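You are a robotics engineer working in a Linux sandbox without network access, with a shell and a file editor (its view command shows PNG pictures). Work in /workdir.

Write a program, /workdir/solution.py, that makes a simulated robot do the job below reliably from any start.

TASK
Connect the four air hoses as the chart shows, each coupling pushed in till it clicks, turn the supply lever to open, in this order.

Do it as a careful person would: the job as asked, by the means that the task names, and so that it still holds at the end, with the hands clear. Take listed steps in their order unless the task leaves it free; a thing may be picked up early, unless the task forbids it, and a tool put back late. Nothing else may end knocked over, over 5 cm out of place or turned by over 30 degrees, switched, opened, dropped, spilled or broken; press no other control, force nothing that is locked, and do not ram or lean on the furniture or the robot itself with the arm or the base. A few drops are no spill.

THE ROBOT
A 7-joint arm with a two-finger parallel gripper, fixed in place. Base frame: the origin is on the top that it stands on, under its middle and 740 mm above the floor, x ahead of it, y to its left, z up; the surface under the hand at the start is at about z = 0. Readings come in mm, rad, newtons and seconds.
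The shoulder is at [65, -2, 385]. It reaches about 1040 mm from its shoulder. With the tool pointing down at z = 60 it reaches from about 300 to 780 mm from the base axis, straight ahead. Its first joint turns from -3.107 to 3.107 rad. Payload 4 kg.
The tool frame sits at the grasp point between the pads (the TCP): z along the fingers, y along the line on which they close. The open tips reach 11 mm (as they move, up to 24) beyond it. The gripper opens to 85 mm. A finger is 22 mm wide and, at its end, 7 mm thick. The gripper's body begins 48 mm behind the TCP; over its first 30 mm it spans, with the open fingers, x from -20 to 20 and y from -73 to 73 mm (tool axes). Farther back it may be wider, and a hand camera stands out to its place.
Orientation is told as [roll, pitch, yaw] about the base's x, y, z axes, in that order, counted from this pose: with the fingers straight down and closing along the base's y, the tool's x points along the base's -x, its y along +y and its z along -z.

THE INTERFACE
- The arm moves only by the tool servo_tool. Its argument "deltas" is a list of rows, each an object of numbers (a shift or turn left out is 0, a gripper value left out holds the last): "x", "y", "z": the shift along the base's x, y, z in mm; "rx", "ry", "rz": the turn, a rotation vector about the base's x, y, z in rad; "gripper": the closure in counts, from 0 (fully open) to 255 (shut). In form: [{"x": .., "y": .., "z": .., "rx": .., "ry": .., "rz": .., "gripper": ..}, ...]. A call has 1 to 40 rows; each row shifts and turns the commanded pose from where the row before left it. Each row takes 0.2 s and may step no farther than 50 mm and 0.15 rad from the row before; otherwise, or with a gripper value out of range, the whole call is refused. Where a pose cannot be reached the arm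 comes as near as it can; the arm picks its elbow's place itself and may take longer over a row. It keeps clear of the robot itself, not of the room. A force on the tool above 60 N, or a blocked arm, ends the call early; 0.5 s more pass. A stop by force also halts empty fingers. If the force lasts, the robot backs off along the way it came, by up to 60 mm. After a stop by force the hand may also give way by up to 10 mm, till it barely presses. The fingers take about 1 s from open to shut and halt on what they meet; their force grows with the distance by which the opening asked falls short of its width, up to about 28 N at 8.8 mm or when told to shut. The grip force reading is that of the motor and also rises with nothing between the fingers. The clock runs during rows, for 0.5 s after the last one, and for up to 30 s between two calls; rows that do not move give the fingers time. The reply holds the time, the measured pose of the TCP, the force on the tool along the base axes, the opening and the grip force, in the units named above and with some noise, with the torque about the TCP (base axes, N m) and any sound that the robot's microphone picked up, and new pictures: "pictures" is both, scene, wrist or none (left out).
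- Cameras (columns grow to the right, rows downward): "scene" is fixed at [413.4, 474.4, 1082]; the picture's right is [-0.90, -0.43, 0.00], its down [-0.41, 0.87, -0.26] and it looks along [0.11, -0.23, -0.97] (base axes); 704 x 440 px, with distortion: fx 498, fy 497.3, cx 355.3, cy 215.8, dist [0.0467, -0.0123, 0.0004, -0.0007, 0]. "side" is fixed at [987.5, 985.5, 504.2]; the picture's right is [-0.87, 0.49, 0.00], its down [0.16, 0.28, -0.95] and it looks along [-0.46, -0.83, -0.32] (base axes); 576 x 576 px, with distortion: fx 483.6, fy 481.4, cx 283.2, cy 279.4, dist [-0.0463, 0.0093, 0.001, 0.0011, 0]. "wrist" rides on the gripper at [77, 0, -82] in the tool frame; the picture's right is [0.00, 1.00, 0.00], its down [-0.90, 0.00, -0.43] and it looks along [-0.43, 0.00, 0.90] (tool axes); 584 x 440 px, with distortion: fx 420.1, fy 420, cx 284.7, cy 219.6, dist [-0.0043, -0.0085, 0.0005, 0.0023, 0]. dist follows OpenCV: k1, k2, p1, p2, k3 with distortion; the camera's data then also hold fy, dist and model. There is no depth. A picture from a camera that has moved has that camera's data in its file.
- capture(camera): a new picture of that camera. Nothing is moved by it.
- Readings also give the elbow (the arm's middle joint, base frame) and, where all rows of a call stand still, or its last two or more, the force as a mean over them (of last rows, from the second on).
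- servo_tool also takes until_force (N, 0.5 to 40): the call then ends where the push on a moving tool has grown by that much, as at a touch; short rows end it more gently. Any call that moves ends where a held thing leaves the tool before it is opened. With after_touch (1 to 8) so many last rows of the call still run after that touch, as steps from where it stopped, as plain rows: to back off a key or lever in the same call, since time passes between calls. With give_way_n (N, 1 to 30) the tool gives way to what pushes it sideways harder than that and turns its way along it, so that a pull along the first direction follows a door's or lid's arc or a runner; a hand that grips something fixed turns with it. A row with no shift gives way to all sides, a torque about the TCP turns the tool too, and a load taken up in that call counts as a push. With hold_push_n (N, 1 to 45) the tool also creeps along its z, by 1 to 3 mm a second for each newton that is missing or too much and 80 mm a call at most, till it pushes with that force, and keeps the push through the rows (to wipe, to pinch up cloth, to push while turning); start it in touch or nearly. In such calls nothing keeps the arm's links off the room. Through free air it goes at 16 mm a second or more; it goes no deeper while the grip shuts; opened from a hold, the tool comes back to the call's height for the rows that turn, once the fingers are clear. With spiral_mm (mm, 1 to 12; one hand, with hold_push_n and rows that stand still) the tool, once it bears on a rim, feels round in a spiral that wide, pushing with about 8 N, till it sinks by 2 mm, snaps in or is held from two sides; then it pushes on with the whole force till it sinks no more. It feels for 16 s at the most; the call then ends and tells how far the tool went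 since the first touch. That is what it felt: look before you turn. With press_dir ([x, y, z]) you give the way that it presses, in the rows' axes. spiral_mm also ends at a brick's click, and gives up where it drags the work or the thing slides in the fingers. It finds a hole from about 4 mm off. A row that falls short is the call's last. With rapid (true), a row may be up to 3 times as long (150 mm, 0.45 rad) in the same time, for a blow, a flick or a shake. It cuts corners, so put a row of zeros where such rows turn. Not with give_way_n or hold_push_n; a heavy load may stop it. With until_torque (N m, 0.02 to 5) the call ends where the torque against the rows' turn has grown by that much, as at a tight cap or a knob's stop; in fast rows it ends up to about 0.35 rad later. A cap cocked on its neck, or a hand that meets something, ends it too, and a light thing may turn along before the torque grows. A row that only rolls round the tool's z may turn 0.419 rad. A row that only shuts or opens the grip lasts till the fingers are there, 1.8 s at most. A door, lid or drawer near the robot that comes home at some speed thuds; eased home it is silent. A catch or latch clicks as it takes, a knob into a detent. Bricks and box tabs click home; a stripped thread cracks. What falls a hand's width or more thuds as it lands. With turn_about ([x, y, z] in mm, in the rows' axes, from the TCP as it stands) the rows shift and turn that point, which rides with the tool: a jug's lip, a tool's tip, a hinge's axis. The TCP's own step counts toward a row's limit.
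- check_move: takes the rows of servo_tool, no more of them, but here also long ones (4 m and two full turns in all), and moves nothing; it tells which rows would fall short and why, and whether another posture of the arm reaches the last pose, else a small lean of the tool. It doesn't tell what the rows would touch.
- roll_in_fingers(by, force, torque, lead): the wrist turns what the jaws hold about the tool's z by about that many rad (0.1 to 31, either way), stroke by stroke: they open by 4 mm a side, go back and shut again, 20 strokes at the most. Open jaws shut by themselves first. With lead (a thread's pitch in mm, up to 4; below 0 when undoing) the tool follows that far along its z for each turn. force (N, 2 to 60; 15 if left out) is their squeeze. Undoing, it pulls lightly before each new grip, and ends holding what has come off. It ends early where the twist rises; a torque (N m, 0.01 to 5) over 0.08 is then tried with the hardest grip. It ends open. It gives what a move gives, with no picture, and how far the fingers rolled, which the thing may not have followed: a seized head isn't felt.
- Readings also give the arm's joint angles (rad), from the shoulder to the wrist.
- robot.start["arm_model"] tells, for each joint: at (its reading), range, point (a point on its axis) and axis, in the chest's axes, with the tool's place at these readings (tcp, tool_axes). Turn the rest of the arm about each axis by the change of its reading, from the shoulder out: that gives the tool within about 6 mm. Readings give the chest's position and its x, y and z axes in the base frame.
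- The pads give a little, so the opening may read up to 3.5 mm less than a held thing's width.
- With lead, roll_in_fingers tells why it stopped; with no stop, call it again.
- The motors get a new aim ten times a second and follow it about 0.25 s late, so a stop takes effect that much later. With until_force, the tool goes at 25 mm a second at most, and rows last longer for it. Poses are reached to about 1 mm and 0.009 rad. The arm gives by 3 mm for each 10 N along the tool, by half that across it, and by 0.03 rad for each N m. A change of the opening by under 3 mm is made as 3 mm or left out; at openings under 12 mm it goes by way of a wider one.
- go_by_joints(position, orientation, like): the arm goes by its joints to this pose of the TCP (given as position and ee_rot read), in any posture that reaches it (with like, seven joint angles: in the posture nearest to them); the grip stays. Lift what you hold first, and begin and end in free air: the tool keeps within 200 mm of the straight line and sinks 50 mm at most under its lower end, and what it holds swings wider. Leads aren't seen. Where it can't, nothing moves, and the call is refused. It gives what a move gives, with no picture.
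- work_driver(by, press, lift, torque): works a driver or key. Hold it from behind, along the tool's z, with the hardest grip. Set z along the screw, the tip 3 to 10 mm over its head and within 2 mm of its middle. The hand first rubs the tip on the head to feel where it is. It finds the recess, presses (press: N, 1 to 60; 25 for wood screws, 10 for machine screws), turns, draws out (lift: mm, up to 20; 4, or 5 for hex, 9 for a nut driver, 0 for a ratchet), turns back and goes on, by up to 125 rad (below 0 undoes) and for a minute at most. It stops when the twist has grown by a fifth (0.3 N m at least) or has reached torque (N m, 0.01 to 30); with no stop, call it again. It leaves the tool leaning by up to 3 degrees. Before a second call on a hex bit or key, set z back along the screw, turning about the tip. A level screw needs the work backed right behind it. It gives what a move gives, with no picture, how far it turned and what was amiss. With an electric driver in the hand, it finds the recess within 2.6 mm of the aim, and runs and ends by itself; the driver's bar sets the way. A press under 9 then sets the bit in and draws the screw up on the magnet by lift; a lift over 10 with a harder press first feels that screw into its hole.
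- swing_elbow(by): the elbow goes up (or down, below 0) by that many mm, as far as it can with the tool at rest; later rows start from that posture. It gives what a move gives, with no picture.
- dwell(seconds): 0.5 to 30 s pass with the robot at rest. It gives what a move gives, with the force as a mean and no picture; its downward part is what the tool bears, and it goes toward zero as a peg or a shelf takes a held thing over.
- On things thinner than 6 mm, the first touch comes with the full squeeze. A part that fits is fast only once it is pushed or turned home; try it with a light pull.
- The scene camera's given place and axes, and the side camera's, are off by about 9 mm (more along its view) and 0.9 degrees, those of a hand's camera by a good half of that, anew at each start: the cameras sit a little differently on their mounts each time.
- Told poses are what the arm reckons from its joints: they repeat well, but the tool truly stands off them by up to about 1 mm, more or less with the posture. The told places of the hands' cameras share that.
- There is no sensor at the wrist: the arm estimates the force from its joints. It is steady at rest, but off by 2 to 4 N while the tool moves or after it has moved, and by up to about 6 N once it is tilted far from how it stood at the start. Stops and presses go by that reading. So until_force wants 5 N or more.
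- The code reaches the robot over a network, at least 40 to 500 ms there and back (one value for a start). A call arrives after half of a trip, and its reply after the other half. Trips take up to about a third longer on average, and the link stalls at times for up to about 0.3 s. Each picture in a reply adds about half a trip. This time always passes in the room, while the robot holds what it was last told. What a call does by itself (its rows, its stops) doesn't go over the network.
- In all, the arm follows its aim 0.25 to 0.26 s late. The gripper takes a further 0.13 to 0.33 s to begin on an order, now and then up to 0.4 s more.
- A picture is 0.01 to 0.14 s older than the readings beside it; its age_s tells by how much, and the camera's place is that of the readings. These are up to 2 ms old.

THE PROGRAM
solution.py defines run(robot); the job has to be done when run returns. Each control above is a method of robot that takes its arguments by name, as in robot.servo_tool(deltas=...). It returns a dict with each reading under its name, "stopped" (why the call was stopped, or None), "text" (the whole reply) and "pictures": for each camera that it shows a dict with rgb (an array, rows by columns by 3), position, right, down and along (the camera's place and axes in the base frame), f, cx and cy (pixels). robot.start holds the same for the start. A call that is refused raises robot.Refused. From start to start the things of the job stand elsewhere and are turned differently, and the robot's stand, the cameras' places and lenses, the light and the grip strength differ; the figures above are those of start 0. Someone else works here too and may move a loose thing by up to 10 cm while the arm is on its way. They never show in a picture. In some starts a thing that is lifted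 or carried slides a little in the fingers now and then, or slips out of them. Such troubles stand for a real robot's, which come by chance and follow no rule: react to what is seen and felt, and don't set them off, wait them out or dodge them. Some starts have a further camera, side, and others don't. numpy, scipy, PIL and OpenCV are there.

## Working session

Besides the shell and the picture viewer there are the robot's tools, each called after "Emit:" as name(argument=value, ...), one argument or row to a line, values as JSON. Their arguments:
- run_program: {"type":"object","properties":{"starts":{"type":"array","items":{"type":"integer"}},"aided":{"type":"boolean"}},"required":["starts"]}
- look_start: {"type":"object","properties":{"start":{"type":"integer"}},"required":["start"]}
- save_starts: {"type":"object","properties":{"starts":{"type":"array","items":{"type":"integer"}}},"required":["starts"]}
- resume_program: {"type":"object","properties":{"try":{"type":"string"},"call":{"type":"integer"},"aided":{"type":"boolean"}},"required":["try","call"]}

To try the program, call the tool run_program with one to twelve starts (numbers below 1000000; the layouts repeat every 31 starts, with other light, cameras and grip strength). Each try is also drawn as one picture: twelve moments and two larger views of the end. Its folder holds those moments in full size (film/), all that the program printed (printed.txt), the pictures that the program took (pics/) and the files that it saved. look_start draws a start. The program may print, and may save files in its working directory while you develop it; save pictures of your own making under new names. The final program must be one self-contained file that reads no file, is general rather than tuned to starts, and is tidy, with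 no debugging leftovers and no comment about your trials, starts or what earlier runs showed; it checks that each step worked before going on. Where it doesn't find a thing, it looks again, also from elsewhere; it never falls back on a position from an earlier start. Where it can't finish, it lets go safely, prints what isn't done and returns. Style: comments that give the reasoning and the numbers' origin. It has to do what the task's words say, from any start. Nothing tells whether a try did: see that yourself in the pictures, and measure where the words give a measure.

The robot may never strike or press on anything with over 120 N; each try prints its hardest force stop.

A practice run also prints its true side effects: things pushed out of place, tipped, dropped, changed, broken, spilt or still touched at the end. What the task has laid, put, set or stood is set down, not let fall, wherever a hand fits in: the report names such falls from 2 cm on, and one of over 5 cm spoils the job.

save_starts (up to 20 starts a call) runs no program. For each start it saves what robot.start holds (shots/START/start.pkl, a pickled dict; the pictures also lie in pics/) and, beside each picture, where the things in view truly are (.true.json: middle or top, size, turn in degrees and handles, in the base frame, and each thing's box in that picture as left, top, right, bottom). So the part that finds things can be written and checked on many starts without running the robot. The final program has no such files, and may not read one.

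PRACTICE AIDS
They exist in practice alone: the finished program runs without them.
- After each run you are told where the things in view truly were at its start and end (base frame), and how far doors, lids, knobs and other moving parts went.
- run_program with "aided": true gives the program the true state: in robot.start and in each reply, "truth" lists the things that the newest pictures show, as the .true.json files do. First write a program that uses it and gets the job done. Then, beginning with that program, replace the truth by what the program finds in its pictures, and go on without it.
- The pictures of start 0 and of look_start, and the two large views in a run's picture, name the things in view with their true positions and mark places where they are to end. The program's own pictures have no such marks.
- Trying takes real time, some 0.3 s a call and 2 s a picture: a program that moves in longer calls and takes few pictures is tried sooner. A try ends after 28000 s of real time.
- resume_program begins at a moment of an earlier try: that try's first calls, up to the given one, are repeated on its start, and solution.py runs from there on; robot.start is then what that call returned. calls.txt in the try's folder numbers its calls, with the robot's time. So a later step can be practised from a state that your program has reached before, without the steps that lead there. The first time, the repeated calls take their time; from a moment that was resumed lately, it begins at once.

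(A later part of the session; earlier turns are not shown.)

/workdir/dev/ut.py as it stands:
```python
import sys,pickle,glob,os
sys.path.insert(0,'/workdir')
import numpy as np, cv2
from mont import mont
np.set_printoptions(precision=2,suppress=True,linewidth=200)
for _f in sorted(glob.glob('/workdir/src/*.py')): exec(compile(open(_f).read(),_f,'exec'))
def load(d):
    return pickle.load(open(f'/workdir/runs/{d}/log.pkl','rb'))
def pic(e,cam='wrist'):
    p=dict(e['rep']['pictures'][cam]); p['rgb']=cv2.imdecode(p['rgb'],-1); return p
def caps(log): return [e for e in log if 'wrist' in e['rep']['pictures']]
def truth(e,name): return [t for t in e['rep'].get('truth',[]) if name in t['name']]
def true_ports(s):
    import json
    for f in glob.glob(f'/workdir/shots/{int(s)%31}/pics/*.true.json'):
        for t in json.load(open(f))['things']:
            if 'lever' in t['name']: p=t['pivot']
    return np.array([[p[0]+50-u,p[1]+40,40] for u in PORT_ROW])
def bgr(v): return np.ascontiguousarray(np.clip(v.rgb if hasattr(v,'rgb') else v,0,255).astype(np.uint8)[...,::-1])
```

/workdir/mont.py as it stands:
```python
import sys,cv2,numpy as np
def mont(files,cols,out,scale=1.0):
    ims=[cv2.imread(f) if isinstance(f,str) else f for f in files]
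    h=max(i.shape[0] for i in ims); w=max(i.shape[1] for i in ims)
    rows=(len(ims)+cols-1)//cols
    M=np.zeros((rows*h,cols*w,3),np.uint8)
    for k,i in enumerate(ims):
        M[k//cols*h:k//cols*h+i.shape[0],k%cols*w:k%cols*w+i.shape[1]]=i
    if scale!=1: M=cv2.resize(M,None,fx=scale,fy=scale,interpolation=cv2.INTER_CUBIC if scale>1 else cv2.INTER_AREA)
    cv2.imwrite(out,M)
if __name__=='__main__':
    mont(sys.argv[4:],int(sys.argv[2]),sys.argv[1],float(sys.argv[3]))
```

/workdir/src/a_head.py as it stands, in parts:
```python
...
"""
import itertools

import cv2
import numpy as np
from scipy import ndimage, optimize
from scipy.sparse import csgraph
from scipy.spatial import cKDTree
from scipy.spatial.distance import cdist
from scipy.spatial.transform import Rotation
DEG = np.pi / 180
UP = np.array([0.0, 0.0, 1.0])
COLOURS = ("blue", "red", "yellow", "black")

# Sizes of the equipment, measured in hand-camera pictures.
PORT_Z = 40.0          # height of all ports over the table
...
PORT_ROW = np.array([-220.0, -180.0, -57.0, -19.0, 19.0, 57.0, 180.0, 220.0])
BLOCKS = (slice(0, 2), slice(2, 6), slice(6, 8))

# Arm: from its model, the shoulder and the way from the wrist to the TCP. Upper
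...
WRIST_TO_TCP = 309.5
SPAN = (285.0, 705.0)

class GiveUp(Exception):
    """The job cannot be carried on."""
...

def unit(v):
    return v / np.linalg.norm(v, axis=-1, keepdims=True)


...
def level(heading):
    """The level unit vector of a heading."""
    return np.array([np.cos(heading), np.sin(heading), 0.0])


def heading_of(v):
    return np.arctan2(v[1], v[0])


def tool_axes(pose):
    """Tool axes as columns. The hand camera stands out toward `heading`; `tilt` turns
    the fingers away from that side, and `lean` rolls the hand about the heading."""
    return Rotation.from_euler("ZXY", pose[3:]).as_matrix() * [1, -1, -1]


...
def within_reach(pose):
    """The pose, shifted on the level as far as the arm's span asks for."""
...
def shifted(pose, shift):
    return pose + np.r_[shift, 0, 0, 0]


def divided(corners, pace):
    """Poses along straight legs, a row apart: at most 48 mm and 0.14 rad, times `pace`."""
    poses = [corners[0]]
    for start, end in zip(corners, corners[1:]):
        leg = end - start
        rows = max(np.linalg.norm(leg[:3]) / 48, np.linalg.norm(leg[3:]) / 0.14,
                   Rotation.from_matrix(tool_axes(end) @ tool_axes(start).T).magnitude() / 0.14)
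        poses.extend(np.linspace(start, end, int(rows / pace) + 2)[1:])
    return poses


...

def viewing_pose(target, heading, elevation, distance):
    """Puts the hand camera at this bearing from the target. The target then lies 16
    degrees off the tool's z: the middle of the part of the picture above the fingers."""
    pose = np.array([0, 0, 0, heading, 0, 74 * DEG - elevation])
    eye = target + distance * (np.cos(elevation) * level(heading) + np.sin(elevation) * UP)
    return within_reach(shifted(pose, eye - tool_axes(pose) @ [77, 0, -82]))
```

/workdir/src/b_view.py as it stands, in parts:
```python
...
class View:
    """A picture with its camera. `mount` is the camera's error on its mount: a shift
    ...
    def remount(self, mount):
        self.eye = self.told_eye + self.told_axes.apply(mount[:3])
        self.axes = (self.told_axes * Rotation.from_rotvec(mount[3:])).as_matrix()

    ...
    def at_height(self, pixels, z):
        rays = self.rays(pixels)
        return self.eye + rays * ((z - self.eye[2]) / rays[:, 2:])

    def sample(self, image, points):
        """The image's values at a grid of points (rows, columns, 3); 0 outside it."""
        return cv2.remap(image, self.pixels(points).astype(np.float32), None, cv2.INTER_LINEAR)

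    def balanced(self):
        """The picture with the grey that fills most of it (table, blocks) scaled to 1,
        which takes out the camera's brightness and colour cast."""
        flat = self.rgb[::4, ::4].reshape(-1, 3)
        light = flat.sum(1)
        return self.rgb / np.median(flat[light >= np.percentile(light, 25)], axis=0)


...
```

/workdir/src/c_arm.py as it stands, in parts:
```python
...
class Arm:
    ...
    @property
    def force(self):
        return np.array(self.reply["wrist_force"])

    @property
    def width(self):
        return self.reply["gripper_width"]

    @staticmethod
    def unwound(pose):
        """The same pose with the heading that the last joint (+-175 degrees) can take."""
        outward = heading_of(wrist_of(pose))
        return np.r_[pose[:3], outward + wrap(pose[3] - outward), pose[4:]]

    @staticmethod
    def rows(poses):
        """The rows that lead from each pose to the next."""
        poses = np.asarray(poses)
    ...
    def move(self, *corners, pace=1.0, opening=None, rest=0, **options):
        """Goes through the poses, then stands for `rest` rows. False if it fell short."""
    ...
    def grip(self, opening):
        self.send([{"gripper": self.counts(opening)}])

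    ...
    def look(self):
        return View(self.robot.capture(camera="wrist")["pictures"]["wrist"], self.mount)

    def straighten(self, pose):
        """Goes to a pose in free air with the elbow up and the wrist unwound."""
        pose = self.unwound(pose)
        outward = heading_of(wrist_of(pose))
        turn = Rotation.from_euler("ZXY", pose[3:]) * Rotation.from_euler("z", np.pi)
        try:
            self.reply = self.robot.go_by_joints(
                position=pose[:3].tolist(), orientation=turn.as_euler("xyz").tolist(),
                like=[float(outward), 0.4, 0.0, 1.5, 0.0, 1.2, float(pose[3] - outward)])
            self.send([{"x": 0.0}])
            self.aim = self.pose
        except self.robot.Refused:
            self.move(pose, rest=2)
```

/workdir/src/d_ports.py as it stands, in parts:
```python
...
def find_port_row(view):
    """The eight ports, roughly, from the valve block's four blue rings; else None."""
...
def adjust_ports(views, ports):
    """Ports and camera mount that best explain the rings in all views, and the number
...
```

```bash
cd /workdir && python - <<'E'
import re
s=open('src/a_head.py').read()
s=s.replace('''import itertools

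import cv2
import numpy as np
from scipy import ndimage, optimize
from scipy.sparse import csgraph
from scipy.spatial import cKDTree
''','''import itertools
from collections import namedtuple

import cv2
import numpy as np
from scipy import ndimage, optimize
''')
s=s.replace('''COLOURS = ("blue", "red", "yellow", "black")
''','''COLOURS = ("blue", "red", "yellow", "black")
RED, YELLOW, BLACK = 1, 2, 3
''')
s=s.replace('''BLOCKS = (slice(0, 2), slice(2, 6), slice(6, 8))
''','''PORT_NAMES = ("DOWN", "UP", "1", "2", "3", "4", "OUT", "IN")
BLOCKS = (slice(0, 2), slice(2, 6), slice(6, 8))
# A coupling is a collar in the hose's colour (9 long), a steel hexagon (23 long,
# 13 to 15 thick) and a brass nipple (13 long). Its place is its collar's middle.
COLLAR_WIDTH = 11.5
HOSE_WIDTH = 6.0
HOSE_LENGTH = 389.0    # from collar to collar
LYING_Z = 6.5          # height of a coupling's axis on the table
SEATED = 27.0          # collar from the block's face, with the hexagon against it
LEVER = np.array([56.0, 14.0])   # the red bar; it turns 7 mm from one end
LEVER_Z = 108.0

# Heights of the TCP. Nearly shut fingers reach 24 mm beyond it.
GRASP_Z = 25.0         # tips 1 mm over the table
CARRY_Z = 74.0         # tips just over plugged couplings; the hose's far end stays lying
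TRAVEL_Z = 155.0       # tips over everything on the blocks
# The pads (22 wide) hold the collar and end 2 mm behind the hexagon. Its shoulder then
# takes the push for the click, which is about as much as friction alone would hold.
BEHIND_COLLAR = 8.5
OPENING = 20.0         # 4 mm to spare each side, and still clear of the next port
FORECOURT = 70.0       # from this far off the blocks, the hand can turn at CARRY_Z
''')
s=s.replace("SPAN = (285.0, 705.0)","SPAN = (252.0, 722.0)\nWRIST_TURN = 165 * DEG   # the last joint's range, less 10 degrees")
s=s.replace('''def unit(v):
    return v / np.linalg.norm(v, axis=-1, keepdims=True)
''','''def length(v):
    return np.linalg.norm(v, axis=-1)


def unit(v):
    return v / length(v)[..., None]
''')
s=s.replace("return np.array([np.cos(heading), np.sin(heading), 0.0])","return np.stack([np.cos(heading), np.sin(heading), np.zeros_like(heading)], -1)")
s=s.replace('''    return np.arctan2(v[1], v[0])
''','''    return np.arctan2(v[..., 1], v[..., 0])


def around(points, headings, along, across):
    """For each point, the grid of points (..., n, 3) so far along and across its heading."""
    along, across = np.array(list(itertools.product(along, across)), float).T[..., None]
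    headings = np.asarray(headings, float)[..., None]
    return points[..., None, :] + along * level(headings) + across * level(headings + 90 * DEG)
''')
s=s.replace('''def viewing_pose(target, heading, elevation, distance):''','''def out_of_reach(pose):
    return length(within_reach(pose) - pose)


def viewing_pose(target, heading, elevation, distance):''')
s=s.replace("    return within_reach(shifted(pose, eye - tool_axes(pose) @ [77, 0, -82]))","    return shifted(pose, eye - tool_axes(pose) @ [77, 0, -82])")
s=s.replace('''def divided(''','''def at_height(pose, z):
    return np.r_[pose[:2], z, pose[3:]]


def divided(''')
s=s.replace("np.linalg.norm(leg[:3])","length(leg[:3])").replace("np.linalg.norm(leg[3:])","length(leg[3:])")
open('src/a_head.py','w').write(s)

s=open('src/c_arm.py').read()
s=s.replace('''    @staticmethod
    def counts(''','''    def settle(self, *corners, **options):
        """A move that ends in free air, and then makes up the millimetre that it is off."""
        if not self.move(*corners, rest=1, **options):
            return False
        self.aim = self.pose
        return self.move(corners[-1])

    def rise(self):
        self.move(at_height(self.aim, max(self.aim[2], TRAVEL_Z)))

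    @staticmethod
    def counts(''')
s=s.replace('''    def straighten(''','''    def look_at(self, target, heading, elevation, distance):
        """A picture from that bearing, with the fingers opened out of its way."""
        self.move(self.unwound(viewing_pose(target, heading, elevation, distance)),
                  opening=85, rest=1)
        if self.width < 80:
            self.grip(85)
        return self.look()

    def straighten(''')
s=s.replace("        pose = self.unwound(pose)\n        outward","        pose = self.unwound(within_reach(pose))\n        outward")
open('src/c_arm.py','w').write(s)

s=open('src/b_view.py').read()
s+='''

def inks(rgb):
    """How much of each hose colour the pixels hold, 0 to 1, on a ground of 1, 1, 1.
    The divisors are the hoses' own values; brass counts as a weak yellow."""
    red, green, blue = np.moveaxis(rgb / (rgb.mean(-1, keepdims=True) + 0.15), -1, 0)
    maps = [(blue - red) / 0.9, red - np.maximum(green, blue),
            (np.minimum(red, green) - blue) / 0.8, (0.72 - rgb.max(-1)) / 0.33]
    return np.clip(maps, 0, 1).astype(np.float32)
'''
open('src/b_view.py','w').write(s)
E
cat > src/e_station.py <<'E'


def box_distance(points, boxes):
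    """From each point to the nearest of the boxes (lower and upper corner)."""
    points = points[..., None, :]
    return length(points - np.clip(points, boxes[:, 0], boxes[:, 1])).min(-1)


class Station:
    """The measured ports, and what stands round them. Its own coordinates count from
    the foot of the valve block's face: to the left (facing it), outward and up."""

    FIXTURES = np.array([
        [[160, -50, 0], [240, 0, 80]], [[168, -42, 80], [232, -8, 120]],       # slide, brush
        [[-80, -60, 0], [80, 0, 70]], [[18, -55, 70], [77, -15, 116]],         # valves, coils
        [[-62, -52, 70], [12, -28, 113]],                                      # shut lever
        [[-240, -50, 0], [-160, 0, 70]], [[-212, -37, 70], [-188, -13, 113]],  # stop, its pin
        [[-260, -60, 0], [-142, 0, 8]], [[-98, -60, 0], [98, 0, 8]],           # flanges
        [[142, -60, 0], [260, 0, 8]],
        [[230, -250, 0], [700, -10, 90]], [[140, -250, 0], [700, -60, 280]]])  # leaning chart
    FOOT = np.array([[[-120, -140, 0], [135, 230, 400]]])   # the robot's, in the base frame

    def __init__(self, ports):
        self.ports = ports
        self.origin = ports[BLOCKS[1]].mean(0) * [1, 1, 0]
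        self.left = unit((ports[0] - ports[-1]) * [1, 1, 0])
        self.out = np.cross(UP, self.left)
        self.axes = np.array([self.left, self.out, UP])
        self.heading = heading_of(self.out)
        self.plugged = set()

    def place(self, own):
        return self.origin + np.asarray(own) @ self.axes

    def own(self, points):
        return (points - self.origin) @ self.axes.T

    def outward(self, points):
        return (points - self.origin) @ self.out

    def before(self, port, distance):
        """The point on the table so far in front of a port."""
        return self.ports[port] * [1, 1, 0] + distance * self.out

    def clearance(self, pose):
        """Between the hand, with the fingers at OPENING, and the nearest fixed thing."""
        # Outline of the hand by its pictures: behind the TCP, half widths along x and y.
        outline = np.array([[-24, 11, 18], [0, 11, 22], [14, 17, 32], [26, 20, 41],
                            [45, 20, 54], [63, 20, 64], [78, 22, 66], [85, 58, 66]])
        behind = np.arange(-24, 100, 6)
        half = np.c_[tuple(np.interp(behind, outline[:, 0], outline[:, i]) for i in (1, 2))]
        hand = [np.c_[half * side, -behind]
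                for side in itertools.product((-1, 0, 1), (-1, -0.5, 0, 0.5, 1))]
        camera = list(itertools.product((60, 85, 110), (-19, 19), (-73, -95)))
        points = pose[:3] + np.vstack([*hand, camera]) @ tool_axes(pose).T
        plugs = [self.own(self.ports[port]) + [[-8, 0, -8], [8, 40, 8]] for port in self.plugged]
        return min(box_distance(self.own(points), np.array([*self.FIXTURES, *plugs])).min(),
                   box_distance(points, self.FOOT).min())

    def seat_pose(self, port, heading):
        """The hand holding a coupling that is home, leaning about it as the reach asks."""
        for lean in sorted(np.arange(-40, 41, 2) * DEG, key=abs):
            pose = np.r_[self.ports[port] + (SEATED + BEHIND_COLLAR) * self.out, heading, lean, 0]
            pose = shifted(pose, (LYING_Z - GRASP_Z) * tool_axes(pose)[:, 2])
            if all(out_of_reach(shifted(pose, way * self.out)) < 0.01 for way in (-30, 0, 35)):
                return pose
        raise GiveUp(f"port {PORT_NAMES[port]} is out of reach")


# ---------------------------------------------------------------- chart and lever

def read_chart(view):
    """The hose colour for each port, from left to right; None if no chart shows whole.
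    The chart draws the ports in their true order, as a row of dots that the coloured
    lines hang from. A dot is a round spot of ink that only one thin line leaves."""
    circle = level(np.arange(36) * 10 * DEG)[:, :2]
    dots, stems, colours = [], [], []
    for colour, ink in enumerate(inks(cv2.GaussianBlur(view.balanced(), (0, 0), 0.7))):
        depth = ndimage.distance_transform_edt(ink > 0.45)
        peaks = (depth == ndimage.maximum_filter(depth, 13)) & (depth > 3)
        labels, count = ndimage.label(ndimage.binary_dilation(peaks, iterations=2))
        for row, column in ndimage.maximum_position(depth, labels, range(1, count + 1)):
            rim = [column, row] + 1.9 * depth[row, column] * circle
            inked = ndimage.map_coordinates(ink, rim.T[::-1], order=1) > 0.35
            if 0 < inked.mean() < 0.25:
                dots.append([column, row])
                stems.append(circle[inked].mean(0))
                colours.append(colour)
    dots, stems, colours = np.array(dots, float), np.array(stems), np.array(colours)
    for first, last in itertools.permutations(dots, 2):
        span = length(last - first)
        if span < 80:
            continue
        right = (last - first) / span
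        down = np.array([-right[1], right[0]])
        along = (dots - first) @ right
        in_row = ((np.abs((dots - first) @ down) < 4) & (stems @ down > 0.6)
                  & (np.abs(along - span / 2) < span / 2 + 1))
        if np.all(np.bincount(colours[in_row], minlength=4) == 2):
            return colours[in_row][np.argsort(along[in_row])]
    return None


def find_lever(view, station):
    """The lever's pivot and the heading of its bar, or None. The bar points to the
    left at the label SHUT and outward at the label OPEN."""
    labels, count = ndimage.label(inks(view.balanced())[RED] > 0.5)
    for label in range(1, count + 1):
        pixels = np.argwhere(labels == label)[:, ::-1]
        if len(pixels) < 200:
            continue
        points = view.at_height(pixels, LEVER_Z + 2)
        spread, axes = np.linalg.eigh(np.cov(points.T))
        sides = np.sqrt(12 * spread[:0:-1])   # of an evenly filled rectangle
        if np.all(np.abs(sides - LEVER) < [10, 5]):
            along = axes[:, 2] * np.sign(axes[:, 2] @ (station.left + station.out))
            return points.mean(0) - (LEVER[0] / 2 - 7) * along, heading_of(along)
    return None


def collar_distance(view, station, port, colour):
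    """How far out a collar of that colour stands in front of a port; None if none does.
    At 4 mm beside the axis only the collar has the colour: the hose is too thin."""
    steps = np.arange(12, 55, 0.5)
    points = around(station.ports[port], station.heading, steps, (-4, 0, 4)).reshape(-1, 3, 3)
    left, middle, right = view.sample(inks(view.balanced())[colour], points).T
    on_collar = np.r_[np.zeros(10), np.ones(18), np.zeros(10)] / 18
    ahead = np.r_[np.ones(10), np.zeros(28)] / 10
    fit = (np.correlate(np.minimum(left, right), on_collar - ahead[::-1])
           + np.correlate((left + middle + right) / 3, on_collar - ahead))
    return steps[fit.argmax()] + 9.25 if fit.max() > 0.6 else None
E
cat > src/f_table.py <<'E'


# ---------------------------------------------------------------- the hoses

# line: points 8 mm apart along what shows of it; couplings: (collar, nipple's heading).
Hose = namedtuple("Hose", "line couplings")


class Table:
    """A top view of the table before the ports, 1 mm a pixel, merged from views."""

    def __init__(self, station, views):
        corners = station.place(list(itertools.product((-650, 550), (-20, 500), (0,))))
        self.corner = corners.min(0)
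        columns, rows = np.meshgrid(*map(np.arange, np.ptp(corners, axis=0)[:2]))
        grid = np.dstack([columns, rows, np.full(rows.shape, LYING_Z)]) + self.corner
        rgb = np.ones(grid.shape, np.float32)
        best = np.zeros(rows.shape)
        for view in views:
            seen = self.visible(station, view, grid)
            if not seen.any():
                continue
            top = view.sample(view.rgb, grid)
            top[~seen] = np.median(top[seen][::7], axis=0)
            # A median far wider than a hose leaves the bare table, with its light and shade.
            top /= np.maximum(cv2.medianBlur(top.astype(np.uint8), 61), 20)
            steepness = seen * view.eye[2] / length(grid - view.eye)
            rgb[steepness > best] = top[steepness > best]
            best = np.maximum(best, steepness)
        self.rgb = rgb
        self.inks = inks(cv2.GaussianBlur(rgb, (0, 0), 0.6))
        # The shadow that lines a coloured hose is no black hose.
        coloured = ndimage.maximum_filter(self.inks[:BLACK].max(0), 7)
        self.inks[BLACK] *= np.clip(1.5 - 2 * coloured, 0, 1)
        self.hidden = np.maximum(np.maximum(coloured, self.inks[BLACK]), best == 0)

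    def visible(self, station, view, grid):
        """Where the view shows the table, past fingers, blocks and the robot's foot."""
        high, wide = view.rgb.shape[:2]
        clear = np.ones((high, wide), np.float32)
        finger = np.array([[0, 1], [0, 0.84], [0.13, 0.63], [0.28, 0.63], [0.28, 0.9], [0.22, 1]])
        for outline in (finger, np.abs([1, 0] - finger)):
            cv2.fillConvexPoly(clear, (outline * [wide, high]).astype(np.int32), 0)
        seen = (view.sample(clear, grid) > 0.999).astype(np.uint8)
        solids = [station.place(list(itertools.product(*box.T))) for box in station.FIXTURES]
        solids.append(np.minimum(list(itertools.product(*station.FOOT[0].T)), [1e4, 1e4, 100]))
        for solid in solids:
            rays = np.minimum(solid - view.eye, [1e4, 1e4, -20])
            shadow = view.eye + rays * (LYING_Z - view.eye[2]) / rays[:, 2:] - self.corner
            cv2.fillConvexPoly(seen, cv2.convexHull(shadow[:, :2].astype(np.int32)), 0)
        return seen > 0

    def at(self, image, points):
        columns, rows, _ = np.moveaxis(points - self.corner, -1, 0)
        return ndimage.map_coordinates(image, [rows, columns], order=1)

    def ink(self, colour, points, headings, along, across):
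        """The mean ink on a small grid round each point."""
        return self.at(self.inks[colour], around(points, headings, along, across)).mean(-1)

    def guesses(self, colour, spacing):
        """Points of that colour, each with every heading."""
        rows, columns = np.nonzero(self.inks[colour][::spacing, ::spacing] > 0.5)
        points = spacing * np.c_[columns, rows, 0 * rows] + self.corner
        headings = np.arange(36) * 10 * DEG
        return np.repeat(points, len(headings), axis=0), np.tile(headings, len(points))

    def coupling_likeness(self, colour, collars, headings):
        """About 0.7 on a coupling; near 0 if collar, hose, bare hexagon or nipple lacks."""
        def ink(which, along, across):
            return self.ink(which, collars, headings, along, across)

        def beside(which, along):
            return np.minimum(ink(which, along, [-8]), ink(which, along, [8]))

        collar = ink(colour, (-3, 0, 3), (-4, 0, 4)) - ink(colour, (6.5, 9), (-3, 3))
        hose = ink(colour, (-9, -14, -19), (-2, 2)) - beside(colour, (-12, -19))
        hexagon = 1 - np.maximum(*(ink(which, (14, 23), (-3, 3)) for which in (colour, YELLOW)))
        nipple = ink(YELLOW, (32, 35, 38), (-1.5, 1.5)) - beside(YELLOW, [35])
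        return np.prod(np.clip([collar, hose, hexagon, nipple], 0.1, 1) - 0.1, axis=0) ** 0.25

    def couplings(self, colour):
        collars, headings = self.guesses(colour, 2)
        brass = self.ink(YELLOW, collars, headings, [35], [0]) > 0.15
        collars, headings = collars[brass], headings[brass]
        scores = self.coupling_likeness(colour, collars, headings)
        found = []
        while len(found) < 2 and scores.max(initial=0) > 0.35:
            first = np.r_[collars[scores.argmax(), :2], headings[scores.argmax()]]
            x, y, heading = optimize.fmin(
                lambda v: -self.coupling_likeness(colour, np.r_[v[:2], 0], v[2]), first,
                initial_simplex=first + np.eye(4, 3) * [1, 1, 0.04], xtol=0.02, disp=False)
            found.append((np.array([x, y, 0]), heading))
            scores[length(collars - found[-1][0]) < 14] = 0
        return found

    def hose_likeness(self, colour, points, headings, reach):
        """About 0.9 on the middle of a hose that runs straight so far either way."""
        along = np.linspace(-reach, reach, 7)
        sides = [self.ink(colour, points, headings, along, [side]) for side in (-8, 8)]
        return self.ink(colour, points, headings, along, (-2, 0, 2)) - np.maximum(*sides)

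    def follow(self, colour, point, heading):
        """The smooth line on from a point that gathers the most ink, with that gain.
        Many lines are kept in the race, so the winner gets under crossing hoses."""
        turns = np.array([0, -4, 4, -9, 9, -18, 18]) * DEG
        lines, headings, gains = point[None, None], np.array([heading]), np.zeros(1)
        best = (0.0, lines[0])
        for _ in range(int(HOSE_LENGTH / 8) + 1):
            parents = np.repeat(np.arange(len(lines)), len(turns))
            headings = np.add.outer(headings, turns).ravel()
            points = lines[parents, -1] + 8 * level(headings)
            ink = self.ink(colour, points, headings, (-4, 0), (-1.5, 1.5))
            bare = 1 - self.at(self.hidden, points)
            gains = np.subtract.outer(gains, 4 * turns ** 2).ravel() + ink - 0.2 - 0.5 * bare
            order = np.argsort(-gains)
            cells = np.round(np.c_[points[:, :2] / 2, headings / 0.1]) @ [1e6, 1e3, 1]
            keep = order[np.sort(np.unique(cells[order], return_index=True)[1])[:60]]
            lines = np.concatenate([lines[parents[keep]], points[keep, None]], axis=1)
            headings, gains = headings[keep], gains[keep]
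            if gains[0] > best[0]:
                best = (gains[0], lines[0])
            elif gains[0] < best[0] - 4:
                break
        return best

    def hose(self, colour):
        """The hose of that colour, followed from its couplings and its clearest stretch."""
        couplings = self.couplings(colour)
        lines = [self.follow(colour, collar, heading + np.pi) for collar, heading in couplings]
        # A coupling counts only with some 5 cm of hose behind it.
        couplings = [coupling for coupling, (gain, _) in zip(couplings, lines) if gain > 4]
        points, headings = self.guesses(colour, 4)
        if len(points):
            seed = self.hose_likeness(colour, points, headings, 25).argmax()
            (gain, line), (more, back) = (self.follow(colour, points[seed], headings[seed] + turn)
                                          for turn in (0, np.pi))
            lines.append((gain + more - 2, np.vstack([back[:0:-1], line])))
        gain, line = max(lines, key=lambda found: found[0], default=(0, None))
        return Hose(line, couplings) if gain > 5 else None

    def foreign(self, colour, points):
        """How much of another hose shows at the points."""
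        return np.max([self.at(self.inks[other], points) for other in range(4) if other != colour], 0)
E
cat > dev/t6.py <<'E'
from ut import *
import time
def calib(run):
    f=f'/workdir/runs/{run}/cal.pkl'
    if os.path.exists(f): return pickle.load(open(f,'rb'))
    c=caps(load(run)); vs=[View(pic(e),np.zeros(6)) for e in c[:8]]
    P=find_port_row(vs[0])
    for _ in range(2):
        P,m,n=adjust_ports(vs,P)
        for v in vs: v.remount(m)
    pickle.dump((P,m),open(f,'wb')); return P,m
BGR=[(255,255,0),(255,0,255),(0,255,0),(255,255,255)]
def draw(T,hs):
    im=bgr(T.rgb*150)
    px=lambda p:tuple(np.round((p-T.corner)[:2]).astype(int).tolist())
    for k,h in enumerate(hs):
        if h is None: continue
        for p in h.line: cv2.circle(im,px(p),1,BGR[k],-1)
        for c,a in h.couplings: cv2.line(im,px(c),px(c+40*level(a)),BGR[k],1); cv2.circle(im,px(c),10,BGR[k],1)
    return im
def errs(es,hs):
    out=[]
    for k,h in enumerate(hs):
        tr={tuple(t['centre']) for e in es for t in truth(e,COLOURS[k]+' hose coupling')}
        for c,a in (h.couplings if h else []):
            d=min((c+18*level(a)-np.array(t)*[1,1,0] for t in tr),key=length,default=np.full(3,99.))
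            out.append((k,round(float(d@level(a)),1),round(float(d@level(a+np.pi/2)),1)))
    return out
if __name__=='__main__':
  ims=[]
  for s in (10,12,13,6):
    run=f'009_start{s}'; P,m=calib(run); c=caps(load(run)); t=time.time(); S=Station(P)
    print(read_chart(View(pic(c[8]),m)),[find_lever(View(pic(e),m),S) for e in c[3:6]],true_ports(s)[2:6].mean(0)-[50,40,0])
    T=Table(S,[View(pic(e),m) for e in c[9:11]]); t1=time.time()
    hs=[T.hose(k) for k in range(4)]; print(t1-t,time.time()-t1,[h and len(h.line) for h in hs])
    print(errs(c[9:11],hs),[round(float(T.coupling_likeness(k,*q)),2) for k,h in enumerate(hs) for q in h.couplings])
    ims.append(draw(T,hs)[:380,200:1100])
  mont(ims,2,'/workdir/v/a.png')
E
cd dev; python t6.py
```

```text
[3 0 0 1 3 2 1 2] [None, None, None] [550.  70.  40.]
0.6635992527008057 0.37505269050598145 [50, 50, 49, 45]
[(0, -0.1, 1.0), (0, 2.7, -0.8), (1, -0.1, 0.6), (2, -1.5, 0.7), (3, -2.4, 0.6), (3, 185.3, -6.2)] [0.56, 0.55, 0.5, 0.5, 0.61, 0.49]
[3 0 0 1 3 2 1 2] [None, None, None] [450. -30.  40.]
0.5543956756591797 0.4102804660797119 [50, 50, 50, 50]
[(0, -1.6, -0.7), (0, 1.1, 1.1), (1, -0.5, -0.5), (1, 0.6, 1.3), (2, 0.5, -0.2), (2, -0.3, 0.5), (3, -1.0, 0.7), (3, -1.0, -0.9)] [0.54, 0.52, 0.5, 0.48, 0.5, 0.5, 0.6, 0.56]
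[3 0 0 1 3 2 1 2] [None, None, None] [350.  70.  40.]
0.5265300273895264 0.415663480758667 [50, 50, 50, 50]
[(0, 1.5, 0.1), (0, -1.5, -0.5), (1, 0.5, 0.8), (1, -0.6, -0.9), (2, 0.4, 0.5), (2, 0.5, -0.5), (3, -0.4, 0.4), (3, -0.6, 0.1)] [0.53, 0.51, 0.48, 0.44, 0.49, 0.44, 0.58, 0.58]
[3 0 0 1 3 2 1 2] [None, None, None] [450. -80.  40.]
0.5122931003570557 0.42020177841186523 [50, 50, 50, 50]
[(0, -1.7, 1.2), (0, 0.8, -0.6), (1, 0.7, 0.0), (1, -0.0, 0.0), (2, 0.7, -0.6), (2, -0.2, 1.2), (3, 0.9, -0.8), (3, -2.0, 0.1)] [0.56, 0.45, 0.5, 0.52, 0.51, 0.51, 0.6, 0.6]
```

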